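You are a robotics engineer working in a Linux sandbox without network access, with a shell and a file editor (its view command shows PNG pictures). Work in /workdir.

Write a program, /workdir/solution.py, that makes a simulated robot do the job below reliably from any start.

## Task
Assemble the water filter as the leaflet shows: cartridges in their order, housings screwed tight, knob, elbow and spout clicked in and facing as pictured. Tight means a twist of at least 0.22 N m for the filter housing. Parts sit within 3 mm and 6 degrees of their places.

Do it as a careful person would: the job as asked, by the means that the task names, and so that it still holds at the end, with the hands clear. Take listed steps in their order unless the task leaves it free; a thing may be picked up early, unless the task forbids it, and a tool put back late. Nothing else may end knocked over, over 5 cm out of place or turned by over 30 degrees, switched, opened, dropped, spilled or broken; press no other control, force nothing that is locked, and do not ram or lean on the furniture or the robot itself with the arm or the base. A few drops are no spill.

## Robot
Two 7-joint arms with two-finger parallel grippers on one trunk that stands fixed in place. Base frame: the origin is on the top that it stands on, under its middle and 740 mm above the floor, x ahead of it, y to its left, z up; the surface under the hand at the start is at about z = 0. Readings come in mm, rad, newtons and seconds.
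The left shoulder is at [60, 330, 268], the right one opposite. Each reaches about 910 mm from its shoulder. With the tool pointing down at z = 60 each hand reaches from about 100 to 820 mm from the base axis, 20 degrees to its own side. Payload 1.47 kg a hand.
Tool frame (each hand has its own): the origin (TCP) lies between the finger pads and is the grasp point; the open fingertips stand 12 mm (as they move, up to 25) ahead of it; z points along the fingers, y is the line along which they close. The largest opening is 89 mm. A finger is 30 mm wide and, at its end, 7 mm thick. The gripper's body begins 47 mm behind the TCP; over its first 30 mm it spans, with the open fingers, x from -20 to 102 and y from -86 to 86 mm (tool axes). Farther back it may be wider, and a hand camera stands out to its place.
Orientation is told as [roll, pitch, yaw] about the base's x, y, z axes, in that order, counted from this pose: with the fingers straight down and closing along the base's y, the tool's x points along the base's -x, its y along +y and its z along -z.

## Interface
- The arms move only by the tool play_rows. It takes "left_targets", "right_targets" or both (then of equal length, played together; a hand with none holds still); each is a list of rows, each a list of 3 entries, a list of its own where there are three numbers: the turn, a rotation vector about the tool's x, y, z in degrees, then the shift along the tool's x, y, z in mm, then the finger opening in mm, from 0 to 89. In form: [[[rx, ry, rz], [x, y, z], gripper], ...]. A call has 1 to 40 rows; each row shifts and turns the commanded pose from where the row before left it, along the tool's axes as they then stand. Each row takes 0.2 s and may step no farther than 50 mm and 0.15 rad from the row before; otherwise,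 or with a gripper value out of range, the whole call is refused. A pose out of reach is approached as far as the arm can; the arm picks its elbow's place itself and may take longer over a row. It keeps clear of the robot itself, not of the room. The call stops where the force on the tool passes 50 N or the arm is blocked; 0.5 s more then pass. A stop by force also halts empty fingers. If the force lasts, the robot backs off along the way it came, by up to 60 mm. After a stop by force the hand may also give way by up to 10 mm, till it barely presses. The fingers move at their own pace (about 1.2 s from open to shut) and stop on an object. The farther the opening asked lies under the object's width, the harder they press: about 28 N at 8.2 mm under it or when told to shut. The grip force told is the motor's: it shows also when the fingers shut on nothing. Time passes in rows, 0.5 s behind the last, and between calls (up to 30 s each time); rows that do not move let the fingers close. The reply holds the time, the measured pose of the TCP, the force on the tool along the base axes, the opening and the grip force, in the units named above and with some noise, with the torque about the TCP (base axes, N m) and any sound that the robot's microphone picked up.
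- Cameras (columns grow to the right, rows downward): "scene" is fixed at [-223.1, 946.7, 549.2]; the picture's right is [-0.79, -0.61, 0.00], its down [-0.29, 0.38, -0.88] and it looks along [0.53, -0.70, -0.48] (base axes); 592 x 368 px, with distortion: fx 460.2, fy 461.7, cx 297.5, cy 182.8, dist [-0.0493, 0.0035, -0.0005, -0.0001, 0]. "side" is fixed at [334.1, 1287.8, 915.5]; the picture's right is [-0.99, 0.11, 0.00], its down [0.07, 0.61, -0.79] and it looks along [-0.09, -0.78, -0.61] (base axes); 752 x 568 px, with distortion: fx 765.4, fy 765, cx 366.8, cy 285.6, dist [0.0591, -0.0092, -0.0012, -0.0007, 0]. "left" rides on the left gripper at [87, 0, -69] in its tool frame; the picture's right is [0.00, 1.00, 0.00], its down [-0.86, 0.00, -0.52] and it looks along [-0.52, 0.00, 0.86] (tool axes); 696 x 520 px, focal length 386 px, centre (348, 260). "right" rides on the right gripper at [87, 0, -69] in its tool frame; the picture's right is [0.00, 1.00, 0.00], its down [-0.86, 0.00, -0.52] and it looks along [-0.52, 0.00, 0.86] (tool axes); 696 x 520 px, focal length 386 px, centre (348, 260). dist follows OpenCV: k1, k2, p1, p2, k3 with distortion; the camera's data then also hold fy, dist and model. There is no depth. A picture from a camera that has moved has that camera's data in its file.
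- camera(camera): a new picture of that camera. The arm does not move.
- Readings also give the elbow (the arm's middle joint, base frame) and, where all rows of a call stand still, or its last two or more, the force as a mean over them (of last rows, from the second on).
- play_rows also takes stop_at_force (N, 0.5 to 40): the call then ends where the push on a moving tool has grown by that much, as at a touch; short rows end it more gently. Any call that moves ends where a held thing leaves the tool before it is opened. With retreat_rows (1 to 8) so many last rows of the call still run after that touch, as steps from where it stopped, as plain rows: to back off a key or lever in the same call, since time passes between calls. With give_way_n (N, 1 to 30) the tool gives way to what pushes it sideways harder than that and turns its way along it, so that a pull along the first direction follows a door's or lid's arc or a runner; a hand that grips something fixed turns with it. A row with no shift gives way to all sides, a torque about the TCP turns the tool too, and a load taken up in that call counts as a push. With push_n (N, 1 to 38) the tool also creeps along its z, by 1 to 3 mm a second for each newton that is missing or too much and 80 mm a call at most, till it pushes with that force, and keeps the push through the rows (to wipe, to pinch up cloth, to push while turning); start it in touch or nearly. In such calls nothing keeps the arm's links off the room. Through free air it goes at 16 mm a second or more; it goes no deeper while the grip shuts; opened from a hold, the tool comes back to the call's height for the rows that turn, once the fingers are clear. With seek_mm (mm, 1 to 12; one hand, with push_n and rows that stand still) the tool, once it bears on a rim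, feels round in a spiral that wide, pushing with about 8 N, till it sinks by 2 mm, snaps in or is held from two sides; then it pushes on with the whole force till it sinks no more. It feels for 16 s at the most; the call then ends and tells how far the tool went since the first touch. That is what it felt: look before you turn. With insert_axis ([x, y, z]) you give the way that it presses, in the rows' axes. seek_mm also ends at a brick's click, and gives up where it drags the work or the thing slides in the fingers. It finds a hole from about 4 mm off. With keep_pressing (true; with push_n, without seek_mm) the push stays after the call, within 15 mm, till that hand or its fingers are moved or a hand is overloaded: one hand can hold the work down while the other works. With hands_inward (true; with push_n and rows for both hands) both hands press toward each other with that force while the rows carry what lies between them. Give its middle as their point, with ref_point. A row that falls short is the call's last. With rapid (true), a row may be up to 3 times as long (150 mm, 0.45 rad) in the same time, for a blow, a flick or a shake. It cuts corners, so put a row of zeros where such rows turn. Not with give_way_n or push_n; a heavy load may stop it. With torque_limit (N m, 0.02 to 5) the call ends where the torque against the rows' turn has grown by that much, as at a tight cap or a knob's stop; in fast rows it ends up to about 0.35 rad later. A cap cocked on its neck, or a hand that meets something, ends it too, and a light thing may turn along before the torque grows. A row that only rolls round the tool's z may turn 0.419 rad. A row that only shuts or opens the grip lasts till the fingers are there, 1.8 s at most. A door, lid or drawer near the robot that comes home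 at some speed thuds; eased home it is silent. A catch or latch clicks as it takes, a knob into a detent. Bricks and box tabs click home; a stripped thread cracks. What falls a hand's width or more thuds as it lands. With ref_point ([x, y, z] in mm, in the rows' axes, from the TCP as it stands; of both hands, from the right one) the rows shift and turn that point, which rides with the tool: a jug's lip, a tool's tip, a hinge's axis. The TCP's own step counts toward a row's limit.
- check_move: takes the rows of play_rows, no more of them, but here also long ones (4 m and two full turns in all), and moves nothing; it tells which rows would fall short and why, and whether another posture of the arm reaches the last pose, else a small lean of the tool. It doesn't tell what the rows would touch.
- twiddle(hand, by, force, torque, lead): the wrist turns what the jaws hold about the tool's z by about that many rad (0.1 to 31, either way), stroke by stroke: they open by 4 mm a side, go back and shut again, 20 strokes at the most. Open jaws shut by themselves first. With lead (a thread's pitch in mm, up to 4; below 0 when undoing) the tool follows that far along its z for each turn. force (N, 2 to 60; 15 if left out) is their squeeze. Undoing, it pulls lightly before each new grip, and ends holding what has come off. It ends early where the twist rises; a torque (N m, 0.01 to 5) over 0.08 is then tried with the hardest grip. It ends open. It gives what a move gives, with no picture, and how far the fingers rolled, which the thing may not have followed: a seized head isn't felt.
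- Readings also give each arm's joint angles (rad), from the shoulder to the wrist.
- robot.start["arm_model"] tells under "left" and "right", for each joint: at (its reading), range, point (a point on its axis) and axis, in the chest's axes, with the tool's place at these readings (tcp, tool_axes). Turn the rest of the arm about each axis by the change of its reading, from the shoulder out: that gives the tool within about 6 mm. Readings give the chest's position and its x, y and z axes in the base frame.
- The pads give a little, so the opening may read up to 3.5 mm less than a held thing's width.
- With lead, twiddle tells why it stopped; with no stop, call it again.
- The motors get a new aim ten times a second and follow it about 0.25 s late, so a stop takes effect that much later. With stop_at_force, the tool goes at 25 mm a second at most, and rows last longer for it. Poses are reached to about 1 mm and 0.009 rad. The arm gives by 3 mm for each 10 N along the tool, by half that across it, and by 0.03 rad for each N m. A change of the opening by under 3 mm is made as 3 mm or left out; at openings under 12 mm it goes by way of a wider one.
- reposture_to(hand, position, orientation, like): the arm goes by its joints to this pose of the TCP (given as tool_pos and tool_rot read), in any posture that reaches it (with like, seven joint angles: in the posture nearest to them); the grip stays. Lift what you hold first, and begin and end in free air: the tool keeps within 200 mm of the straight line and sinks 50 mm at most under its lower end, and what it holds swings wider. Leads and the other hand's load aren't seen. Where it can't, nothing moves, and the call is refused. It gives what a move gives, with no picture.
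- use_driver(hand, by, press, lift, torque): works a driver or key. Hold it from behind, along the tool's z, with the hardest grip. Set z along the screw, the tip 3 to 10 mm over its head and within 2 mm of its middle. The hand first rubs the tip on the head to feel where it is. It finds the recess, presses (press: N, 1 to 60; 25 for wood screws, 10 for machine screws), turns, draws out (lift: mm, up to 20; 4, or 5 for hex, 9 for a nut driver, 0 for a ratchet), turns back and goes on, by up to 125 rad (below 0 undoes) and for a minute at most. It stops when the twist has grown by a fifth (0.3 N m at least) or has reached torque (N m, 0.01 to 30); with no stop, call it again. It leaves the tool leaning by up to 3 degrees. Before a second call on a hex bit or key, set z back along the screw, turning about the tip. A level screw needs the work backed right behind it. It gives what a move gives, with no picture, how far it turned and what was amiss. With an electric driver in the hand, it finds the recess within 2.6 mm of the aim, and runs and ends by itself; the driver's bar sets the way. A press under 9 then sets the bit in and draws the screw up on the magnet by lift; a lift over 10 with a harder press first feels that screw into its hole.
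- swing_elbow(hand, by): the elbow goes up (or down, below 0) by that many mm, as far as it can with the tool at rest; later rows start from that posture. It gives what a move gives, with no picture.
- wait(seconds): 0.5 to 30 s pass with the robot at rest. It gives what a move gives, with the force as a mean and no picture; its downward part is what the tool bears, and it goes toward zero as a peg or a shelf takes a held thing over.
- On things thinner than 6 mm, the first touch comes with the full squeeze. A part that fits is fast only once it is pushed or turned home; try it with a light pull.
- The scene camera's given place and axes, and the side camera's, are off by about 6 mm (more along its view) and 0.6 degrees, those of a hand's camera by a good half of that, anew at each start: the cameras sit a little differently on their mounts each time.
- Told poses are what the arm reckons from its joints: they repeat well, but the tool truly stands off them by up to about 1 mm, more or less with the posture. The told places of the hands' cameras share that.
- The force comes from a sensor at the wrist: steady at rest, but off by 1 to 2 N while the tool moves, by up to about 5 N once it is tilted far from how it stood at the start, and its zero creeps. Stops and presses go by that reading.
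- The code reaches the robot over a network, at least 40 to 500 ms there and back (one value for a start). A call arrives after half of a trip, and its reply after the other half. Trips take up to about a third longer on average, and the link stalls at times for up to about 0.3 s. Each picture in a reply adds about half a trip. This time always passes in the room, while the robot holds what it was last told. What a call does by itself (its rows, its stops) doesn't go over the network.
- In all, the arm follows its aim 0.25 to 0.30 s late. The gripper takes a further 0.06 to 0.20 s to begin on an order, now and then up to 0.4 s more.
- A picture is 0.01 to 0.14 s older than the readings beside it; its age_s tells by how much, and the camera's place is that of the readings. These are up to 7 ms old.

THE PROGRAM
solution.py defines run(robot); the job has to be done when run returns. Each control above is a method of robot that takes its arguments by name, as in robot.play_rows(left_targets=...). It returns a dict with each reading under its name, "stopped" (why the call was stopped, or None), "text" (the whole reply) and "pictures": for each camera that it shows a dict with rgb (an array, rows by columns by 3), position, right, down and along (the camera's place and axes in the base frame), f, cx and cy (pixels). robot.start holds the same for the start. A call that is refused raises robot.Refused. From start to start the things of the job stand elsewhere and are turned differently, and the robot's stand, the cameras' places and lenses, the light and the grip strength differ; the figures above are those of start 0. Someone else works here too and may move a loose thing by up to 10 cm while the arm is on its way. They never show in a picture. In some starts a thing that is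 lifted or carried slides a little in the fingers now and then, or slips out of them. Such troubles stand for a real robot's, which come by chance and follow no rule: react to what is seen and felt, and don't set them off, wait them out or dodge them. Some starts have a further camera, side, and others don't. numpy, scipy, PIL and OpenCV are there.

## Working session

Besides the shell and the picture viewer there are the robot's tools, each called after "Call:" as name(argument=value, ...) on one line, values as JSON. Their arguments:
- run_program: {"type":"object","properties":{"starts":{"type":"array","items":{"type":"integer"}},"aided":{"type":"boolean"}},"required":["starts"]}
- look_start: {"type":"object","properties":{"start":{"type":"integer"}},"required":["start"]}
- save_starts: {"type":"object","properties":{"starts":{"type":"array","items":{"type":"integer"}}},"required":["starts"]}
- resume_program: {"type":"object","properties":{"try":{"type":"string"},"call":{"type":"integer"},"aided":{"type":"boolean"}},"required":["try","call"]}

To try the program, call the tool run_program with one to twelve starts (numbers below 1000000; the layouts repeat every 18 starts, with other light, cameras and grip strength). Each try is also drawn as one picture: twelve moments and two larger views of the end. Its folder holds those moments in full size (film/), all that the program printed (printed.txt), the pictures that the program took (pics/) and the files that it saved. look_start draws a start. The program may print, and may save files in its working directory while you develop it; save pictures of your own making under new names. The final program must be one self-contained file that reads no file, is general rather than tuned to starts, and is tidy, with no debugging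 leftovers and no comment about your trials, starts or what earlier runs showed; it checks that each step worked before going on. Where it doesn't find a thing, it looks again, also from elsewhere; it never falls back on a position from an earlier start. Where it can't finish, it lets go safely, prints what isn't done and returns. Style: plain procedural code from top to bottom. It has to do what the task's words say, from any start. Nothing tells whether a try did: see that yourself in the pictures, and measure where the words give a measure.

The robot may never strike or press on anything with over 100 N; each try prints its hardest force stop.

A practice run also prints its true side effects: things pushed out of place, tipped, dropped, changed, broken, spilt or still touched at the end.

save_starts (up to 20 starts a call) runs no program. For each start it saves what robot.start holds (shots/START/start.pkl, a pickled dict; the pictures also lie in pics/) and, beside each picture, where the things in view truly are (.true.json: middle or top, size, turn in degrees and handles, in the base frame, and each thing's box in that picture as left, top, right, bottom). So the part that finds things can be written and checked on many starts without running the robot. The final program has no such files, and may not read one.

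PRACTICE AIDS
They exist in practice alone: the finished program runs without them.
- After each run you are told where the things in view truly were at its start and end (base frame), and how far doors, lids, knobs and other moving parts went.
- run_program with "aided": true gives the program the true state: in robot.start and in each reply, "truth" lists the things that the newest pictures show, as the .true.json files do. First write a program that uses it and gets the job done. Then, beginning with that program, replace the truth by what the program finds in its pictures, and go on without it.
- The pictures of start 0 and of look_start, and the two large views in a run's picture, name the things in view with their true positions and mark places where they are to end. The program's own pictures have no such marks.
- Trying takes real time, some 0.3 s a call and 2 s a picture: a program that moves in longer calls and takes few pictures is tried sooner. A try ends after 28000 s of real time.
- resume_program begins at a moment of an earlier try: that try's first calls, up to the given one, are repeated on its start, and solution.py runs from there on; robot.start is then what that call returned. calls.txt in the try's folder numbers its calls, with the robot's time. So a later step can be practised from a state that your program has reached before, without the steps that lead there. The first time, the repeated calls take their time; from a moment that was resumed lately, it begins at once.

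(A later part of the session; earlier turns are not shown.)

```bash
cd /workdir && cat src/a_head* src/b_arm* src/c_move*
```

```text
"""Assembles the water filter as its leaflet shows. Lengths are in mm, angles in degrees (joints in rad)."""
import warnings
from itertools import chain, islice, product

import cv2
import numpy as np
from scipy import ndimage
from scipy.spatial.transform import Rotation

cv2.setNumThreads(1)
warnings.filterwarnings("ignore", "Gimbal lock")
HANDS = ("left", "right")
X, Y, Z = np.eye(3)
bot = {}      # the robot, its last readings, the cameras' mounts, what each hand holds
world = {}    # the base, the parts and everything else that has been seen on the table


class Trouble(Exception):
    """A step did not work out and has to be begun again from a fresh look."""


# ---------------------------------------------------------------- poses

def pose(turn=None, place=(0, 0, 0)):
    T = np.eye(4)
    T[:3, :3] = np.eye(3) if turn is None else turn
    T[:3, 3] = place
    return T


def spin(axis, degrees):
    return Rotation.from_rotvec(np.radians(degrees) * np.asarray(axis, float)).as_matrix()


def inverse(T):
    return pose(T[:3, :3].T, -T[:3, :3].T @ T[:3, 3])


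def apply(T, points):
    return np.asarray(points, float) @ T[:3, :3].T + T[:3, 3]


def shifted(T, by):
    return pose(T[:3, :3], T[:3, 3] + by)


def unit(v):
    return v / np.maximum(np.linalg.norm(v, axis=-1, keepdims=True), 1e-9)


def heading(v):
    return np.degrees(np.arctan2(v[1], v[0]))


FINGERS_DOWN = np.diag([-1.0, 1, -1])


def tool_turn(yaw, pitch=0):
    return spin(Z, yaw) @ spin(Y, pitch) @ FINGERS_DOWN


# ---------------------------------------------------------------- the arms

UPPER_ARM, FOREARM, WRIST = np.array([[52.5, 0, 293], [-77.5, 0, 342.5], [-76, 0, 246.7]])
TOOL_FLIP = np.diag([-1.0, -1, 1])
JOINT_SIGN = {"left": np.array([-1, 1, -1, 1, -1, 1, -1.0]), "right": np.ones(7)}
SIDE = {"left": 1, "right": -1}
JOINT_LOW = np.array([-3.054, -1.5, -3.054, -0.052, -3.054, -1.658, -3.054])
JOINT_HIGH = np.array([3.054, 2.059, 3.054, 3.159, 3.054, 3.106, 3.054])
PARKED = np.array([-0.55, -0.7, 0, 1.8, 0, 2.04, 0])
# Balls that cover the left arm's links (link, x, y, z, radius); the right arm is its mirror image.
LINK_BALLS = np.array([
    [0, 0, 0, -220, 47], [0, 0, 0, -165, 47], [0, 0, 0, -110, 47], [0, 0, 0, -55, 47], [0, 0, 0, 0, 52],
    [0, 0, -45, 0, 52], [1, 0, -90, 0, 50], [1, 0, -90, 55, 48], [1, 0, -90, 110, 50], [1, 0, -45, 110, 50],
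    [1, 0, 0, 110, 52], [1, 0, 0, 165, 47], [2, 0, 0, 215, 48], [2, 25, -20, 255, 48], [2, 52, -20, 293, 48],
    [2, 52, 25, 293, 48], [3, 0, 75, 0, 46], [3, -38, 70, 45, 46], [3, -77, 50, 90, 46], [3, -77, 0, 90, 48],
    [3, -77, 0, 140, 45], [4, 0, 0, -155, 45], [4, 0, 25, -115, 42], [4, 0, 60, -80, 40], [4, 0, 62, -40, 40],
    [4, 0, 58, 0, 44], [5, 0, -10, 0, 48], [5, -38, 0, -5, 46], [5, -76, 0, -10, 48], [5, -76, 0, 40, 45]], float)
LINK_OF_BALL = LINK_BALLS[:, 0].astype(int)
# Balls that cover the gripper's body and its camera (x, y, z, radius in the tool frame).
BODY_BALLS = np.array([
    [0, 0, -165, 42], [0, 42, -165, 16], [0, -42, -165, 16], [0, 16, -132, 40], [0, -16, -132, 40],
    [0, 22, -100, 34], [0, -22, -100, 34], [0, 31, -68, 24], [0, 0, -68, 24], [0, -31, -68, 24],
    [-40, 0, -108, 26], [87, 0, -78, 24], [58, 0, -98, 14]], float)


def fingertip(gap):
    """How far the fingertips stand ahead of the tool's origin."""
    return float(np.interp(gap, [0, 8, 17, 30, 40, 52, 70, 89], [24.6, 25.3, 25.4, 25.1, 24.4, 22.9, 19, 12.3]))


def hand_balls(gap):
    """The gripper at this opening as balls in the tool frame, a small safety margin included."""
    pad = [[x, y, 2, 2] for x in (-15, -7.5, 0, 7.5, 15) for y in (0, 6.5)]
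    pad += [[x, y, back, 2.5] for back in (11, 25, 40) for x, y in ((-15, 3), (15, 3), (-8, 13), (8, 13), (0, 0))]
    links = [[x, y, back, 15] for x in (-6, 6) for y, back in ((8, 50), (24, 60), (38, 73))]
    one = np.array(pad + links) * [1, 1, -1, 1] + [0, gap / 2, fingertip(gap), 0]
    return np.vstack([BODY_BALLS + [0, 0, 0, 4], one, one * [1, -1, 1, 1]])


def axis_turns(angle, about):
    i, j = ((0, 1), (2, 0))[about == "y"]
    M = np.zeros(np.shape(angle) + (3, 3))
    M[..., 3 - i - j, 3 - i - j] = 1
    M[..., i, i] = M[..., j, j] = np.cos(angle)
    M[..., j, i] = np.sin(angle)
    M[..., i, j] = -np.sin(angle)
    return M


def link_frames(hand, q):
    """Axes and origins of the six links and the tool, for each row of joint angles."""
    q = np.atleast_2d(q) * JOINT_SIGN[hand]
    turns = [axis_turns(q[:, 0], "z")]
    for k in range(1, 7):
        turns.append(turns[-1] @ axis_turns(q[:, k], "zy"[k % 2]))
    shoulder = np.broadcast_to(bot["shoulder"][hand], (len(q), 3))
    elbow = shoulder + turns[2] @ UPPER_ARM
    wrist = elbow + turns[3] @ FOREARM
    origins = [shoulder, shoulder, shoulder, elbow, wrist, wrist, wrist + turns[5] @ WRIST]
    return np.stack(turns[:6] + [turns[6] @ TOOL_FLIP], 1), np.stack(origins, 1)


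def tool_at(hand, q):
    turns, origins = link_frames(hand, q)
    return pose(turns[0, 6], origins[0, 6])


def arm_balls(hand, q, tool_balls):
    """Centres (posture, ball, xyz) and radii of the balls round the links and then those that ride on the tool."""
    turns, origins = link_frames(hand, q)
    local = LINK_BALLS[:, 1:4] * [1, SIDE[hand], 1]
    links = origins[:, LINK_OF_BALL] + np.einsum("nbij,bj->nbi", turns[:, LINK_OF_BALL], local)
    tool = origins[:, 6:] + tool_balls[:, :3] @ turns[:, 6].transpose(0, 2, 1)
    return np.concatenate([links, tool], 1), np.r_[LINK_BALLS[:, 4], tool_balls[:, 3]]


def postures(hand, T):
    """Joint angles that reach this tool pose, in closed form for a sweep of the last joint."""
    q7 = np.radians(np.arange(-165, 166, 5.0))
    R6 = T[:3, :3] @ TOOL_FLIP @ axis_turns(-q7, "z")
    span = T[:3, 3] - R6 @ WRIST - bot["shoulder"][hand]
    a, b = np.linalg.norm(UPPER_ARM), np.linalg.norm(FOREARM)
    bend = ((span ** 2).sum(1) - a * a - b * b) / (2 * a * b)
    q4 = np.arctan2(*UPPER_ARM[::2]) - np.arctan2(*FOREARM[::2]) + np.arccos(np.clip(bend, -1, 1))
    in4 = axis_turns(-q4, "y") @ UPPER_ARM + FOREARM
    in6 = np.einsum("nji,nj->ni", R6, span)
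    rest = in4[:, 0] ** 2 - in6[:, 1] ** 2
    found = []
    for wrist_side in (1, -1):
        x = wrist_side * np.sqrt(np.maximum(rest, 0))
        q6 = np.arctan2(x, in4[:, 2]) - np.arctan2(in6[:, 0], in6[:, 2])
        q5 = np.arctan2(0, in4[:, 0]) - np.arctan2(in6[:, 1], x)
        M = R6 @ axis_turns(-q6, "y") @ axis_turns(-q5, "z") @ axis_turns(-q4, "y")
        for s in (1, -1):
            q = np.c_[np.arctan2(s * M[:, 1, 2], s * M[:, 0, 2]), s * np.arccos(np.clip(M[:, 2, 2], -1, 1)),
                      np.arctan2(s * M[:, 2, 1], -s * M[:, 2, 0]), q4, q5, q6, q7]
            q = ((q + np.pi) % (2 * np.pi) - np.pi) * JOINT_SIGN[hand]
            found.append(q[(abs(bend) < 0.985) & (rest > 0) & (joint_room(q) > 0.06)])
    return np.vstack(found)


def joint_room(q):
    return np.minimum(q - JOINT_LOW, JOINT_HIGH - q).min(-1)


def follow(hand, q, goal, margin=0.04):
    """Where the joints go when rows lead the tool straight to the goal, and for which postures that works."""
    q = np.array(np.atleast_2d(q))
    fine = np.ones(len(q), bool)
    for share in (1 / 3, 1 / 2, 1, 1, 1):
        turns, origins = link_frames(hand, q)
        axes = np.stack([turns[:, k, :, 2 - k % 2] for k in range(7)], 1) * JOINT_SIGN[hand][:, None]
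        J = np.concatenate([np.cross(axes, origins[:, 6:] - origins), 200 * axes], 2).transpose(0, 2, 1)
        twist = Rotation.from_matrix(goal[..., :3, :3] @ turns[:, 6].transpose(0, 2, 1)).as_rotvec()
        error = np.c_[goal[..., :3, 3] - origins[:, 6], 200 * twist]
        pull = np.linalg.solve(J @ J.transpose(0, 2, 1) + 25 * np.eye(6), share * error[..., None])
        step = (J.transpose(0, 2, 1) @ pull)[..., 0]
        q += step
        fine &= (joint_room(q) > margin) & (abs(step).max(1) < 0.6)
    return q, fine & (abs(error).max(1) < 1)


# ---------------------------------------------------------------- solids and free space

MAP_CORNER, MAP_SHAPE, FIELD_CELL = np.array([-200, -1000]), (130, 270, 42), 8.0
CRUISE_HEIGHT = 110


def rod(a, b, radius, paint=None, bore=0):
    """A cylinder or tube from a to b, as (pose, half sizes, bore, paint). A block has None for its bore."""
    a, b = np.array(a, float), np.array(b, float)
    z = unit(b - a)
    x = unit(np.cross(Y if abs(z[1]) < 0.9 else X, z))
    half = np.array([radius, radius, np.linalg.norm(b - a) / 2])
    return pose(np.c_[x, np.cross(z, x), z], (a + b) / 2), half, bore, paint


def post(bottom, top, radius, paint=None, bore=0, at=(0, 0)):
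    return rod([*at, bottom], [*at, top], radius, paint, bore)


def block(low, high, paint=None):
    low, high = np.array(low, float), np.array(high, float)
    return pose(None, (low + high) / 2), (high - low) / 2, None, paint


def placed(solids, T):
    return [(T @ own, *rest) for own, *rest in solids]


def distance_to(points, solids, limit=60.0):
    """Signed distance from each point to the nearest solid, up to the limit."""
    nearest = np.full(len(points), limit)
    low, high = points.min(0) - limit, points.max(0) + limit
    for T, half, bore, _ in solids:
        extent = abs(T[:3, :3]) @ half
        if (T[:3, 3] + extent < low).any() or (T[:3, 3] - extent > high).any():
            continue
        local = abs((points - T[:3, 3]) @ T[:3, :3])
        over = local - half
        if bore is not None:
            radius = np.hypot(local[:, 0], local[:, 1])
            over = np.c_[np.maximum(radius - half[0], bore - radius if bore else -np.inf), over[:, 2]]
        gap = np.sqrt((np.maximum(over, 0) ** 2).sum(1)) + np.minimum(over.max(1), 0)
        np.minimum(nearest, gap, out=nearest)
    return nearest


def stand_solids():
    """The robot's mast and the feet of its arms."""
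    solids = [post(0, 48, 54), post(0, 85, 30), block([-115, -30, 80], [84, 30, 104]),
              rod([-20, 0, 100], [-180, 0, 1000], 30)]
    for x, y, _ in bot["shoulder"].values():
        solids += [post(0, 14, 64, at=(x, y)), post(0, 190, 46, at=(x, y)), block([x - 90, y - 30, 0], [x, y + 30, 65])]
    return solids


def room_gap(centres, radii, without=None):
    """For each set of balls, its least distance to the table and to all that stands on it, bar one part."""
    points = centres.reshape(-1, 3)
    solids = world["fixed"] + [s for part in world["parts"] if part is not without for s in solids_of(part)]
    gap = np.minimum(distance_to(points, solids, 90.0), clutter_distance(points))
    gap = np.minimum(gap, np.minimum(points[:, :2] - world["walls"][0], world["walls"][1] - points[:, :2]).min(1))
    return (gap.reshape(centres.shape[:-1]) - radii).min(-1)


def clutter_distance(points):
    cells = (points - [*MAP_CORNER, 0]) / FIELD_CELL - 0.5
    gap = ndimage.map_coordinates(world["field"], cells.T, order=1, mode="nearest")
    return gap + np.maximum(0, points[:, 2] - FIELD_CELL * world["field"].shape[2])


def ball_gap(centres, radii, others, other_radii):
    square = (centres ** 2).sum(-1)[..., None] + (others ** 2).sum(-1)[..., None, :] - 2 * centres @ np.swapaxes(others, -1, -2)
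    return (np.sqrt(np.maximum(square, 0)) - radii[:, None] - other_radii).min((-1, -2))


def other_hand(hand):
    return HANDS[1 - HANDS.index(hand)]


def arm_gap(hand, q, tool_balls, other_q, without=None):
    """Spare room of the arm in each posture: from itself, from the other arm and, for its links, from the room."""
    centres, radii = arm_balls(hand, q, tool_balls)
    link = np.r_[LINK_OF_BALL, np.full(len(tool_balls), 6)]
    others, other_radii = arm_balls(other_hand(hand), other_q, hand_balls(89)[::2])
    gap = ball_gap(centres[:, link > 0], radii[link > 0], others[0], other_radii) - 15
    for far, near, margin in ((link == 6, link <= 2, 20), ((link == 4) | (link == 5), link <= 1, 6),
                              (link == 6, (link == 3) | (np.arange(len(link)) == 21), 0), (link == 3, link == 0, 0)):
        gap = np.minimum(gap, ball_gap(centres[:, far], radii[far], centres[:, near], radii[near]) - margin)
    moving = (link >= 2) & (link <= 5)
    floor = (centres[:, moving, 2] - radii[moving]).min(1)
    return np.minimum(gap, np.minimum(room_gap(centres[:, moving], radii[moving], without), floor) - 15)


def tool_gap(poses, tool_balls, without=None):
    """For each list of poses, the tool's least distance to the table and to all that stands on it, bar one part.

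    The berth that the robot gives the feet of its arms counts as taken.
    """
    poses, radii = np.asarray(poses), tool_balls[:, 3]
    centres = poses[..., None, :3, 3] + tool_balls[:, :3] @ np.swapaxes(poses[..., :3, :3], -1, -2)
    floor = (centres[..., 2] - radii).min(-1) + 1
    berth = np.interp(centres[..., 2], [100, 140, 180], [81, 73, 69]) + np.minimum(radii, 0.5 + 0.7 * radii)
    gap = np.min([np.linalg.norm(centres[..., :2] - shoulder[:2], axis=-1) - berth for shoulder in bot["shoulder"].values()], 0)
    gap = np.minimum(np.where(centres[..., 2] < 300, gap, np.inf).min(-1), room_gap(centres, radii, without))
    return np.where(floor > 0, gap, floor).min(-1)


def reach(hand, ways, tool_balls, without=None):
    """Which of these lists of poses rows can lead the tool through best, as (cost, first joints, number), or None."""
    ways = np.array(ways)
    between = ways[:, 1:].copy()
    between[..., 3] = (ways[:, 1:, :, 3] + ways[:, :-1, :, 3]) / 2
    spare = tool_gap(np.concatenate([ways, between], 1), tool_balls, without)
    found = [(k, postures(hand, ways[k, 0])) for k in np.flatnonzero(spare > 0)]
    if not sum(len(q) for _, q in found):
        return None
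    number, q = np.concatenate([np.full(len(q), k) for k, q in found]), np.vstack([q for _, q in found])
    awkward = (0.6 * q[:, 2] ** 2 + 0.3 * q[:, 4] ** 2 + 0.2 * q[:, 0] ** 2 + 6 * np.maximum(0, 0.35 - joint_room(q))
               + 2 * np.maximum(0, 0.35 - abs(q[:, 5])) + 2 * np.maximum(0, 1.4 - q[:, 3])
               + np.maximum(0, 420 - link_frames(hand, q)[1][:, 3, 2]) / 150)
    tight = np.maximum(0, 14 - spare) / 5 + world["chance"].uniform(0, world["unrest"], len(ways))
    costs = awkward + 0.05 * ((q - joints(hand)) ** 2).sum(1) + tight[number]
    best = None
    for batch in np.array_split(np.argsort(costs), len(q) // 60 + 1)[:12]:
        if best and costs[batch[0]] > best[0] - 0.3:
            break
        gap = arm_gap(hand, q[batch], tool_balls[:len(BODY_BALLS)], PARKED, without)
        batch, gap = batch[gap > 0], gap[gap > 0]
        now, cost = q[batch], costs[batch]
        for step in range(1, ways.shape[1] if len(batch) else 0):
            now, fine = follow(hand, now, ways[number[batch], step])
            gap = np.minimum(gap, arm_gap(hand, now, tool_balls[:len(BODY_BALLS)], PARKED, without))
            cost = np.where(fine & (gap > 0), cost + 3 * np.maximum(0, 0.25 - joint_room(now)), np.inf)
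        cost = cost + np.maximum(0, 25 - gap) / 10
        if cost.min(initial=np.inf) < (best[0] if best else np.inf):
            best = cost.min(), q[batch[cost.argmin()]], number[batch[cost.argmin()]]
    return best


# ---------------------------------------------------------------- moving

def joints(hand):
    return np.array(bot["reading"][hand + "_joint angles"])


def tool_pose(hand):
    reading = bot["reading"]
    return pose(Rotation.from_euler("xyz", reading[hand + "_tool_rot"]).as_matrix() @ FINGERS_DOWN,
                reading[hand + "_tool_pos"])


def opening(hand):
    return bot["reading"][hand + "_finger_gap"]


def heard(*sounds):
    return any(sound in line for line in bot["reading"]["text"].split("\n") if line.startswith("heard") for sound in sounds)


def play(hand, rows, **options):
    """Plays (turn, shift) rows at the present opening. Tells whether they ran to their end."""
    rows = [[[float(v) for v in turn], [float(v) for v in shift], float(bot["grip"][hand])] for turn, shift in rows]
    for first in range(0, len(rows), 40):
        bot["reading"] = bot["robot"].play_rows(**{hand + "_targets": rows[first:first + 40]}, **options)
        if bot["reading"]["stopped"] or "out of reach" in bot["reading"]["text"]:
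            return False
    return True


def still(count=1):
    return [(np.zeros(3), np.zeros(3))] * count


def straight_rows(start, goal, step):
    turn = Rotation.from_matrix(start[:3, :3].T @ goal[:3, :3]).as_rotvec()
    shift = start[:3, :3].T @ (goal[:3, 3] - start[:3, 3])
    count = int(max(1, np.ceil(np.linalg.norm(shift) / step), np.ceil(np.linalg.norm(turn) / 0.12)))
    return [(np.degrees(turn / count), Rotation.from_rotvec(-turn * k / count).apply(shift / count)) for k in range(count)]


def move(hand, goal, step=30, touch=None):
    """Moves straight to the goal. With touch (N), ends at that push and tells whether it came."""
    rows = straight_rows(tool_pose(hand), goal, step)
    if play(hand, rows, stop_at_force=touch) if touch else play(hand, rows + still()):
        return False
    reason = bot["reading"]["stopped"] or "out of reach"
    if not touch or "as much as was asked" not in reason:
        raise Trouble(f"the {hand} hand was stopped: {reason}")
    return True


def nudge(hand, by, step=30, touch=None):
    return move(hand, shifted(tool_pose(hand), by), step, touch)


def set_grip(hand, gap):
    if gap != bot["grip"][hand]:
        bot["grip"][hand] = gap
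        play(hand, still())


def riding_balls(hand):
    """The gripper and what it holds."""
    balls = hand_balls(opening(hand))
    part = bot["held"][hand]
    return balls if part is None else np.vstack([balls, load_balls(part["kind"], part["in_hand"])])


def posture_gaps(hand, q, balls):
    """For each posture, the spare room of the arm and that of the tool, and the tool's height."""
    centres, radii = arm_balls(hand, q, balls)
    centres, radii = centres[:, len(LINK_BALLS):], radii[len(LINK_BALLS):]
    return np.c_[arm_gap(hand, q, balls, joints(other_hand(hand)), bot["held"][hand]),
                 room_gap(centres, radii, bot["held"][hand]), (centres[..., 2] - radii).min(1)]


def route_to(hand, goal_q):
    """A clear way to a posture, as the postures between which the joints go straight; None if none is found."""
    ends, balls, chance = np.array([joints(hand), goal_q]), riding_balls(hand), world["chance"]
    end_gaps, end_places = posture_gaps(hand, ends, balls), link_frames(hand, ends)[1][:, 6]

    def clear_up_to(a, b):
        """How far from a toward b there is room to spare. Near the ends, no more room is asked for than there is."""
        q = np.linspace(a, b, 3 + int(abs(b - a).max() / 0.04))
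        away = np.linalg.norm(link_frames(hand, q)[1][:, 6:] - end_places, axis=2)
        needed = (end_gaps - 3 + np.maximum(away - 40, 0)[..., None] * [0.03, 0.08, 0.15]).min(1)
        fine = (posture_gaps(hand, q, balls) > np.minimum(needed, [8, 30, CRUISE_HEIGHT + 10])).all(1)
        return b if fine.all() else q[max(fine.argmin() - 2, 0)]

    def grow(tree, aim):
        """Adds to a list of ways one that goes on from the nearest of them toward the aim, and gives it."""
        way = min(tree, key=lambda way: ((way[-1] - aim) ** 2 * [3, 3, 2, 2, 1, 1, 0.3]).sum())
        reached = clear_up_to(way[-1], aim)
        if reached is aim or abs(reached - way[-1]).max() > 0.05:
            tree.append(way + [reached])
            return tree[-1]
        return way

    trees = [[[q]] for q in ends]
    for turn in range(700):
        side = turn % 2
        if turn == 0:
            aim = goal_q
        elif turn < 7:
            aim = follow(hand, ends[side], shifted(tool_at(hand, ends[side]), 60 * ((turn + 1) // 2) * Z))[0][0]
        else:
            aim = ends[side] + chance.uniform() ** 2 * (ends[1 - side] - ends[side]) + chance.normal(size=7) * chance.uniform(0.1, 0.9)
        if turn and (joint_room(aim) < 0.1 or link_frames(hand, aim)[1][0, 4:, 0].min() < -200):
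            continue
        ways = [grow(trees[side], aim)]
        ways.append(grow(trees[1 - side], ways[0][-1]))
        if ways[0][-1] is ways[1][-1]:
            stops, route = ways[side] + ways[1 - side][-2::-1], []
            while len(stops) > 1:
                stops = stops[next(k for k in range(len(stops) - 1, 0, -1) if k == 1 or clear_up_to(stops[0], stops[k]) is stops[k]):]
                route.append(stops[0])
            return route
    return None


def swing(hand, q, goal=None, halvings=2):
    """Goes straight by the joints to this posture, in halves where the tool strays far from a line or the robot refuses.

    Tells whether it got there.
    """
    start = joints(hand)
    places = link_frames(hand, np.linspace(start, q, 9))[1][:, 6]
    stray = np.linalg.norm(places - np.linspace(places[0], places[-1], 9), axis=1).max()
    if stray > 130 or places[:, 2].min() < min(places[0, 2], places[-1, 2]) - 35:
        return swing(hand, (start + q) / 2) and swing(hand, q, goal)
    goal = tool_at(hand, q) if goal is None else goal
    angles = Rotation.from_matrix(goal[:3, :3] @ FINGERS_DOWN).as_euler("xyz")
    try:
        bot["reading"] = bot["robot"].reposture_to(hand=hand, position=goal[:3, 3].tolist(), orientation=angles.tolist(),
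                                                   like=q.tolist())
    except bot["robot"].Refused:
        return halvings > 0 and swing(hand, (start + q) / 2, None, halvings - 1) and swing(hand, q, goal, halvings - 1)
    if bot["reading"]["stopped"]:
        raise Trouble(f"the {hand} arm was stopped: {bot['reading']['stopped']}")
    return abs(joints(hand) - q).max() < 0.4


def travel(hand, q, goal=None):
    """Brings the arm to a posture by a clear way. Tells whether it got there."""
    for attempt in range(4):
        route = route_to(hand, q)
        if route is None:
            return False
        if all(swing(hand, via) for via in route[:-1]) and swing(hand, q, goal):
            return True
    return False


def is_parked(hand):
    return abs(joints(hand) - PARKED).max() < 0.15


def park(hand):
    return is_parked(hand) or travel(hand, PARKED)


def bring(hand, q, goal):
    """Parks the other arm and brings this one to the goal."""
    if not park(other_hand(hand)) and not (park(hand) and park(other_hand(hand))):
        raise Trouble("the arms are in each other's way")
    return travel(hand, q, goal)
```

```bash
cd /workdir && cat src/d_look* src/e_fit* src/f_parts*
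```

```text
# ---------------------------------------------------------------- looking

CAMERA = pose(Rotation.from_matrix([[0, -0.855, -0.5185], [1, 0, 0], [0, -0.5185, 0.855]]).as_matrix(), [87, 0, -69])


def snap(hand):
    """Takes a picture with a hand's camera and notes how the robot stood."""
    picture = bot["robot"].camera(camera=hand)["pictures"][hand]
    axes = Rotation.from_matrix(np.c_[picture["right"], picture["down"], picture["along"]]).as_matrix()
    return {"hand": hand, "rgb": np.asarray(picture["rgb"]), "told": pose(axes, picture["position"]), "f": picture["f"],
            "centre": np.array([picture["cx"], picture["cy"]]) - 0.5, "tool": tool_pose(hand),
            "joints": {h: joints(h) for h in HANDS}, "gap": opening(hand)}


def look_from(eyes, target, hands=HANDS, rolls=range(0, 360, 45)):
    """Looks at the target from the first of these places that an empty hand can reach. Gives the view or None."""
    for eye in eyes:
        along = unit(np.asarray(target, float) - eye)
        right = unit(np.cross(X, along))
        goals = [pose(np.c_[right, np.cross(along, right), along] @ spin(Z, roll), eye) @ inverse(CAMERA) for roll in rolls]
        options = []
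        for hand in [h for h in hands if bot["held"][h] is None]:
            found = reach(hand, [[goal] for goal in goals], hand_balls(89))
            if found:
                options.append((found[0] + (not is_parked(other_hand(hand))), hand, found[1], goals[found[2]]))
        for _, hand, q, goal in sorted(options, key=lambda option: option[0]):
            if bring(hand, q, goal):
                set_grip(hand, 89)
                play(hand, still())
                return snap(hand)
    return None


def set_heights(heights):
    """Turns a map of heights into the distance from each cell of the space over the table to what stands there."""
    levels = (np.arange(MAP_SHAPE[2]) + 0.5) * FIELD_CELL
    filled = levels < heights[..., None] + FIELD_CELL / 2 * (heights[..., None] > 0)
    world["heights"] = heights
    world["field"] = (ndimage.distance_transform_edt(~filled) * FIELD_CELL - FIELD_CELL / 2).astype(np.float32)


def map_cells():
    return np.stack(np.meshgrid(*(np.arange(n) + 0.5 for n in MAP_SHAPE[:2]), indexing="ij"), -1) * FIELD_CELL + MAP_CORNER


def unknown_heights():
    x = map_cells()[..., 0]
    return np.select([x < -120, x < 450], [0, 210], 280)


def begin(robot):
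    start = robot.start
    bot.update(robot=robot, reading=start, held={h: None for h in HANDS}, grip={h: 89 for h in HANDS},
               mount={h: np.eye(4) for h in HANDS}, cast={},
               shoulder={h: np.add(start["arm_model"][h]["point"][1], start["chest position"]) for h in HANDS})
    world.update(parts=[], templates={}, chance=np.random.default_rng(0), unrest=0, middle=0,
                 fixed=stand_solids(), walls=np.array([[-400.0, -560], [680, 560]]))
    world["in doubt"] = False
    set_heights(unknown_heights())


# ---------------------------------------------------------------- fitting shapes to pictures

def camera_pose(view):
    return view["told"] @ bot["mount"][view["hand"]]


def pixels(view, points):
    """Where points, given in the camera's axes, lie in the picture."""
    return view["f"] * points[..., :2] / np.maximum(points[..., 2:], 1) + view["centre"]


def sample(image, places, order=1):
    return ndimage.map_coordinates(image, [places[..., 1], places[..., 0]], order=order, cval=0)


def clear_of_robot(view):
    """1 for the pixels that no part of the robot covers."""
    if "unmasked" not in view:
        clear = np.ones(view["rgb"].shape[:2], np.uint8)
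        to_camera = inverse(camera_pose(view))
        ring = np.array([[np.cos(a), np.sin(a)] for a in np.arange(12) * np.pi / 6])

        def outlines(centres, radii):
            centres = apply(to_camera, centres)
            across = unit(np.cross(centres, Y + 1e-3))
            both = np.stack([across, unit(np.cross(centres, across))], 1)
            return centres[:, None] + (radii[:, None, None] + 1) * (ring @ both)

        shapes = []
        for hand, q in view["joints"].items():
            centres, radii = arm_balls(hand, q, BODY_BALLS[:0] if hand == view["hand"] else hand_balls(89))
            shapes += list(outlines(centres[0], 1.1 * radii))
        for finger in np.split(hand_balls(view["gap"])[len(BODY_BALLS):], 2):
            rims = outlines(apply(view["tool"], finger[:, :3]), finger[:, 3] - 1.5)
            shapes += [rims[:-6].reshape(-1, 3), rims[-11:].reshape(-1, 3)]
        for shape in shapes:
            if shape[:, 2].min() > 10:
                cv2.fillConvexPoly(clear, cv2.convexHull(pixels(view, shape).round().astype(np.int32)), 0)
        view["unmasked"] = clear
    return view["unmasked"]


def hidden(eye, points, solids, shrink=0.3):
    """Which of the points lie behind one of the solids."""
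    behind = np.zeros(len(points), bool)
    for T, half, bore, _ in solids:
        start, way = (eye - T[:3, 3]) @ T[:3, :3], (points - eye) @ T[:3, :3] + 1e-9
        ends = np.sort([(half - shrink - start) / way, (shrink - half - start) / way], axis=0)
        enter, leave = np.maximum(ends[0].max(1), 0), np.minimum(ends[1].min(1), 1)
        if bore is not None and (enter < leave).any():
            square = (way[:, :2] ** 2).sum(1)
            middle = -way[:, :2] @ start[:2] / square
            miss = start[:2] @ start[:2] - middle ** 2 * square
            outer, inner = (np.sqrt(np.maximum(r * r - miss, 0) / square) for r in (half[0] - shrink, bore + shrink))
            enter, leave = np.maximum(enter, middle - outer), np.minimum(leave, middle + outer)
            leave[(middle - inner < enter) & (leave < middle + inner) & (bore > 0)] = 0
        behind |= (enter < leave) & (half.min() > shrink)
    return behind


def edges_of(solids, eye, spacing):
    """Points along the solids' edges and outlines as seen from the eye, and the edges' directions there."""
    points, along = [np.zeros((0, 3))], [np.zeros((0, 3))]
    for T, half, bore, paint in solids:
        lines = []
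        if paint is None:
            continue
        if bore is None:
            for axis, a, b in ((np.roll([1, 0, 0], k), np.roll([0, 1, 0], k), np.roll([0, 0, 1], k)) for k in range(3)):
                lines += [((i * a + j * b) * half, axis * half) for i in (-1, 1) for j in (-1, 1)]
        else:
            for radius in filter(None, (half[0], bore)) if paint != "chrome" else ():
                angles = np.linspace(0, 2 * np.pi, int(np.clip(6.3 * radius / spacing, 10, 64)), endpoint=False)
                circle = np.c_[np.cos(angles), np.sin(angles), 0 * angles]
                for z in (half[2], -half[2])[:1 + (half[2] > 0.5)]:
                    points.append(apply(T, radius * circle + z * Z))
                    along.append(np.cross(Z, circle) @ T[:3, :3].T)
            local = apply(inverse(T), eye)
            if np.hypot(*local[:2]) > 1.2 * half[0]:
                aside = np.degrees(np.arccos(half[0] / np.hypot(*local[:2])))
                lines += [(spin(Z, heading(local) + s * aside) @ X * half[0], half[2] * Z) for s in (-1, 1)]
        for middle, arm in lines:
            count = int(min(40, 2 * np.linalg.norm(arm) / spacing))
            points.append(apply(T, middle + np.linspace(-1, 1, count + 2)[1:-1, None] * arm))
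            along.append(np.tile(unit(T[:3, :3] @ arm), (count, 1)))
    return np.vstack(points), np.vstack(along)


def find_edges(view, solids, T, others, width):
    """Looks for the edges of the solids, posed T in the camera's axes, up to so many pixels across each.

    Gives the points on the solids, the pixels found for them, the directions across and the contrast.
    """
    eye = inverse(T)[:3, 3]
    points, along = edges_of(solids, eye, 3 * np.linalg.norm(eye) / view["f"])
    seen = apply(T, points)
    places = pixels(view, seen)
    across = unit((pixels(view, apply(T, points + 0.1 * along)) - places)[:, ::-1] * [1, -1])
    keep = (seen[:, 2] > 20) & np.all([sample(clear_of_robot(view), places + s * (width + 2) * across, 0) for s in (-1, 0, 1)], 0)
    keep[keep] = ~hidden(eye, points[keep], solids) & ~hidden(camera_pose(view)[:3, 3], apply(camera_pose(view), seen[keep]), others, -1)
    points, places, across = points[keep], places[keep], across[keep]
    if not keep.any():
        return points, places, across, np.zeros(0)
    if "tone" not in view:
        view["tone"] = cv2.GaussianBlur(np.log(view["rgb"].astype(np.float32) + 25), (0, 0), 0.7)
    steps = np.arange(-width - 1, width + 1.1, 0.5)
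    grid = places[:, None, None] + steps[:, None, None] * across[:, None, None] + [[-1], [0], [1]] * (across[:, None, None, ::-1] * [1, -1])
    grid = grid.reshape(len(points), -1, 2).astype(np.float32)
    profile = cv2.remap(view["tone"], grid, None, cv2.INTER_CUBIC).reshape(len(points), -1, 3, 3).mean(2)
    slope = profile[:, 2:] - profile[:, :-2]
    slope = np.sqrt(slope.mean(2) ** 2 + 4 * slope.var(2))
    before, here, after = slope[:, :-2], slope[:, 1:-1], slope[:, 2:]
    peaks = np.where((here >= before) & (here >= after), here, 0)
    rows, best = np.arange(len(points)), (np.sqrt(peaks) * np.exp(-0.7 * (steps[2:-2] / width) ** 2)).argmax(1)
    before, here, after = before[rows, best], here[rows, best], after[rows, best]
    offset = steps[2:-2][best] + np.clip(0.25 * (after - before) / np.maximum(2 * here - before - after, 1e-6), -0.5, 0.5)
    return points, places + offset[:, None] * across, across, peaks[rows, best]


def fit_edges(views, solids, poses_for, spread, widths, others=()):
    """Finds the values, each about its spread in size, for which poses_for(values) lays the solids on the pictures' edges.

    The search narrows through the widths (mm). Also tells for each point on the solids' edges whether it is borne out.
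    """
    values, spread = np.zeros(len(spread)), np.array(spread, float)

    def misses(trial):
        return np.concatenate([((pixels(view, apply(T, points)) - places) * across).sum(1)
                               for view, T, (points, places, across, _) in zip(views, poses_for(trial), found)])

    for width in widths:
        poses = poses_for(values)
        spans = [np.clip(np.round(2 * width * view["f"] / np.linalg.norm(apply(T, solids[0][0][:3, 3]))) / 2, 1.5, 18)
                 for view, T in zip(views, poses)]
        found = [find_edges(view, solids, T, others, span) for view, T, span in zip(views, poses, spans)]
        contrast = np.concatenate([edges[3] for edges in found])
        span = np.repeat(spans, [len(edges[3]) for edges in found])
        start, miss = values, misses(values)
        J = np.array([misses(values + step) - miss for step in np.diag(0.01 * spread)]).T * 100
        for scale in np.geomspace(span, 0.2 * span + 0.2, 8):
            left = miss + J @ ((values - start) / spread)
            weight = np.clip((contrast - 0.01) / 0.05, 0, 1) / (1 + (left / scale) ** 2) ** 2 / (2 + scale ** 2)
            values = values - spread * np.linalg.solve(J.T * weight @ J + np.eye(len(values)), J.T @ (weight * left) + values / spread)
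    return values, (abs(misses(values)) < 0.9) & (contrast > 0.025)


def small_move(values):
    """The pose for a shift (mm) and a rotation vector (degrees)."""
    return pose(Rotation.from_rotvec(np.radians(values[3:6])).as_matrix(), values[:3])


def fit_pose(views, solids, T, spread, widths=(5, 3, 1.5, 0.8, 0.5), others=(), about=None):
    """Refines a pose by a shift and a turn of this spread, in the axes of a frame (the room's, at the thing, if none)."""
    about = pose(None, apply(T, sum(bounds(solids)) / 2)) if about is None else about
    rest, cameras = inverse(about) @ T, [inverse(camera_pose(view)) @ about for view in views]
    values, borne = fit_edges(views, solids, lambda v: [C @ small_move(v) @ rest for C in cameras], spread, widths, others)
    return about @ small_move(values) @ rest, borne


# ---------------------------------------------------------------- the parts

NECKS = [(20, 100), (20, 18), (20, -64)]
DRIP_RING, INLET, OUTLET, SHAFT = (-28, -138), (-30, 152), (36, -138), (-40, -23)
PLATE = 32
SPOUT_BEND = [[0, 0, 36]] + [[32 - 32 * np.cos(a), 0, 118 + 32 * np.sin(a)] for a in np.linspace(0, np.pi, 9)] + [[64, 0, 110]]
# Each part in its own axes: z is up when it is in its place, and x is the way that it faces.
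SHAPES = {
    "ring": [post(0.5, 4.3, 26.1, "red", 21.8)],
    "white cartridge": [post(0.5, 85.4, 15.8, "white", 5.4)],
    "black cartridge": [post(0.5, 85.4, 15.8, "black", 5.4)],
    "orange cartridge": [post(0.5, 85.4, 15.8, "orange", 5.4)],
    "cap": [post(0, 10, 19.6, "blue"), post(-0.1, 0, 17, "blue")],
    "housing": [post(0, 70.5, 25, "clear"), post(70.5, 98.5, 25.6, "white"), post(99.2, 100, 24, "white")],
    "knob": [post(0.4, 17.8, 12.9, "glossy"), post(19.2, 20.1, 11, "metal"), post(19.6, 20.3, 7.1, "blue")],
    "cup": [post(1.2, 19.4, 22.3, "metal", 20), post(0.3, 1.2, 22.3, "metal")],
    "elbow": [post(0.2, 24.4, 8.4, "green"), post(24.4, 26.4, 6.45, "green"), post(-13.2, 0.2, 3.8, "green"),
              rod([0, 0, 16], [21.8, 0, 16], 7.4, "green"), rod([21.8, 0, 16], [26, 0, 16], 5.45, "white")],
    "spout": [post(0, 12, 5, "metal"), post(12, 36, 10, "metal")] + [rod(a, b, 5, "chrome") for a, b in zip(SPOUT_BEND, SPOUT_BEND[1:])],
    "base": [block([-61, -172.5, 0], [61, 172.5, 29.5], "white"), block([-58, -169.5, 0], [58, 169.5, PLATE]),
             post(PLATE, 37.2, 26, "white", 23.1, DRIP_RING),
             post(PLATE, 48, 9.4, "white", 5.5, INLET), post(46, 46.6, 4, "black", at=INLET),
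             post(PLATE, 48, 10.4, "white", 6.7, OUTLET), post(31, 38, 10, "white", at=SHAFT), post(38, 48.4, 3.5, "white", at=SHAFT)]
    + [solid for at in NECKS for solid in (post(PLATE, 48, 20.8, "white", 17.8, at), post(PLATE, 56.2, 5, "white", at=at))],
}
KIT = {"ring": 3, "housing": 3, "orange cartridge": 1, "black cartridge": 1, "white cartridge": 1, "elbow": 1,
       "cap": 3, "knob": 1, "cup": 1, "spout": 1}
FACING = ("elbow", "spout", "base")
CLICKING = ("knob", "elbow", "spout")
UPRIGHT, INVERTED, ROLLED = np.eye(3), spin(X, 180), spin(Y, 90)


def rests(kind):
    """The ways in which a part can stand or lie, each of them turned by up to half a turn about the vertical."""
    if kind in FACING:
        return [spin(Z, yaw) @ spin(X, roll) for yaw in (0, 180) for roll in ((0,) if kind == "base" else (0, 90, -90))]
    if kind == "ring" or "cartridge" in kind:
        return [UPRIGHT] + [ROLLED] * (kind != "ring")
    return [UPRIGHT, INVERTED, ROLLED, ROLLED.T]


def bounds(solids):
    """The lowest and the highest corner of the box round these solids."""
    extents = [abs(T[:3, :3]) @ half if bore is None else half[0] * np.hypot(T[:3, 0], T[:3, 1]) + half[2] * abs(T[:3, 2])
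               for T, half, bore, _ in solids]
    centres = np.array([solid[0][:3, 3] for solid in solids])
    return (centres - extents).min(0), (centres + extents).max(0)


def middle(kind):
    return sum(bounds(SHAPES[kind])) / 2


def centre_of(part):
    return apply(part["pose"], middle(part["kind"]))


def solids_of(part):
    return [] if part["pose"] is None else placed(SHAPES[part["kind"]], part["pose"])


def fitted_parts():
    return [part for part in world["parts"] if part["seat"] is not None and part["kind"] != "base"]


def loose_parts():
    return [part for part in world["parts"] if part["seat"] is None and part["pose"] is not None]


def other_solids(part, within=250):
    """The solids of the other parts near this one."""
    return [solid for other in world["parts"] if other is not part for solid in solids_of(other)
            if part["pose"] is None or other["kind"] == "base" or np.linalg.norm((other["pose"] - part["pose"])[:2, 3]) < within]


def lattice(low, high, step):
    axes = [(a + b) / 2 + step * (np.arange(n) - (n - 1) / 2) for a, b, n in zip(low, high, np.ceil((high - low) / step).astype(int))]
    return np.stack(np.meshgrid(*axes, indexing="ij"), -1)


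def load_balls(kind, in_hand):
    """Balls in the tool frame that cover a part in the hand."""
    balls = []
    for T, half, _, _ in placed(SHAPES[kind], in_hand):
        count = int(np.ceil(half[2] / half[0] * 1.5))
        for along in (np.arange(count) + 0.5) / count * 2 - 1:
            balls.append([*apply(T, along * half[2] * Z), np.hypot(half[0], half[2] / count)])
    return np.array(balls)


def inner_points(solid):
    """Some points spread through a solid."""
    T, half, bore, _ = solid
    shares = np.random.default_rng(0).uniform(-0.8, 0.8, (int(np.clip(np.sort(half)[1:].prod() / 6, 6, 40)), 3))
    if bore is not None:
        radius = (half[0] + bore) / 2 + shares[:, 0] * (half[0] - bore) * 0.4
        shares[:, :2] = radius[:, None] / half[0] * np.c_[np.cos(4 * shares[:, 1]), np.sin(4 * shares[:, 1])]
    return apply(T, shares * half)
```

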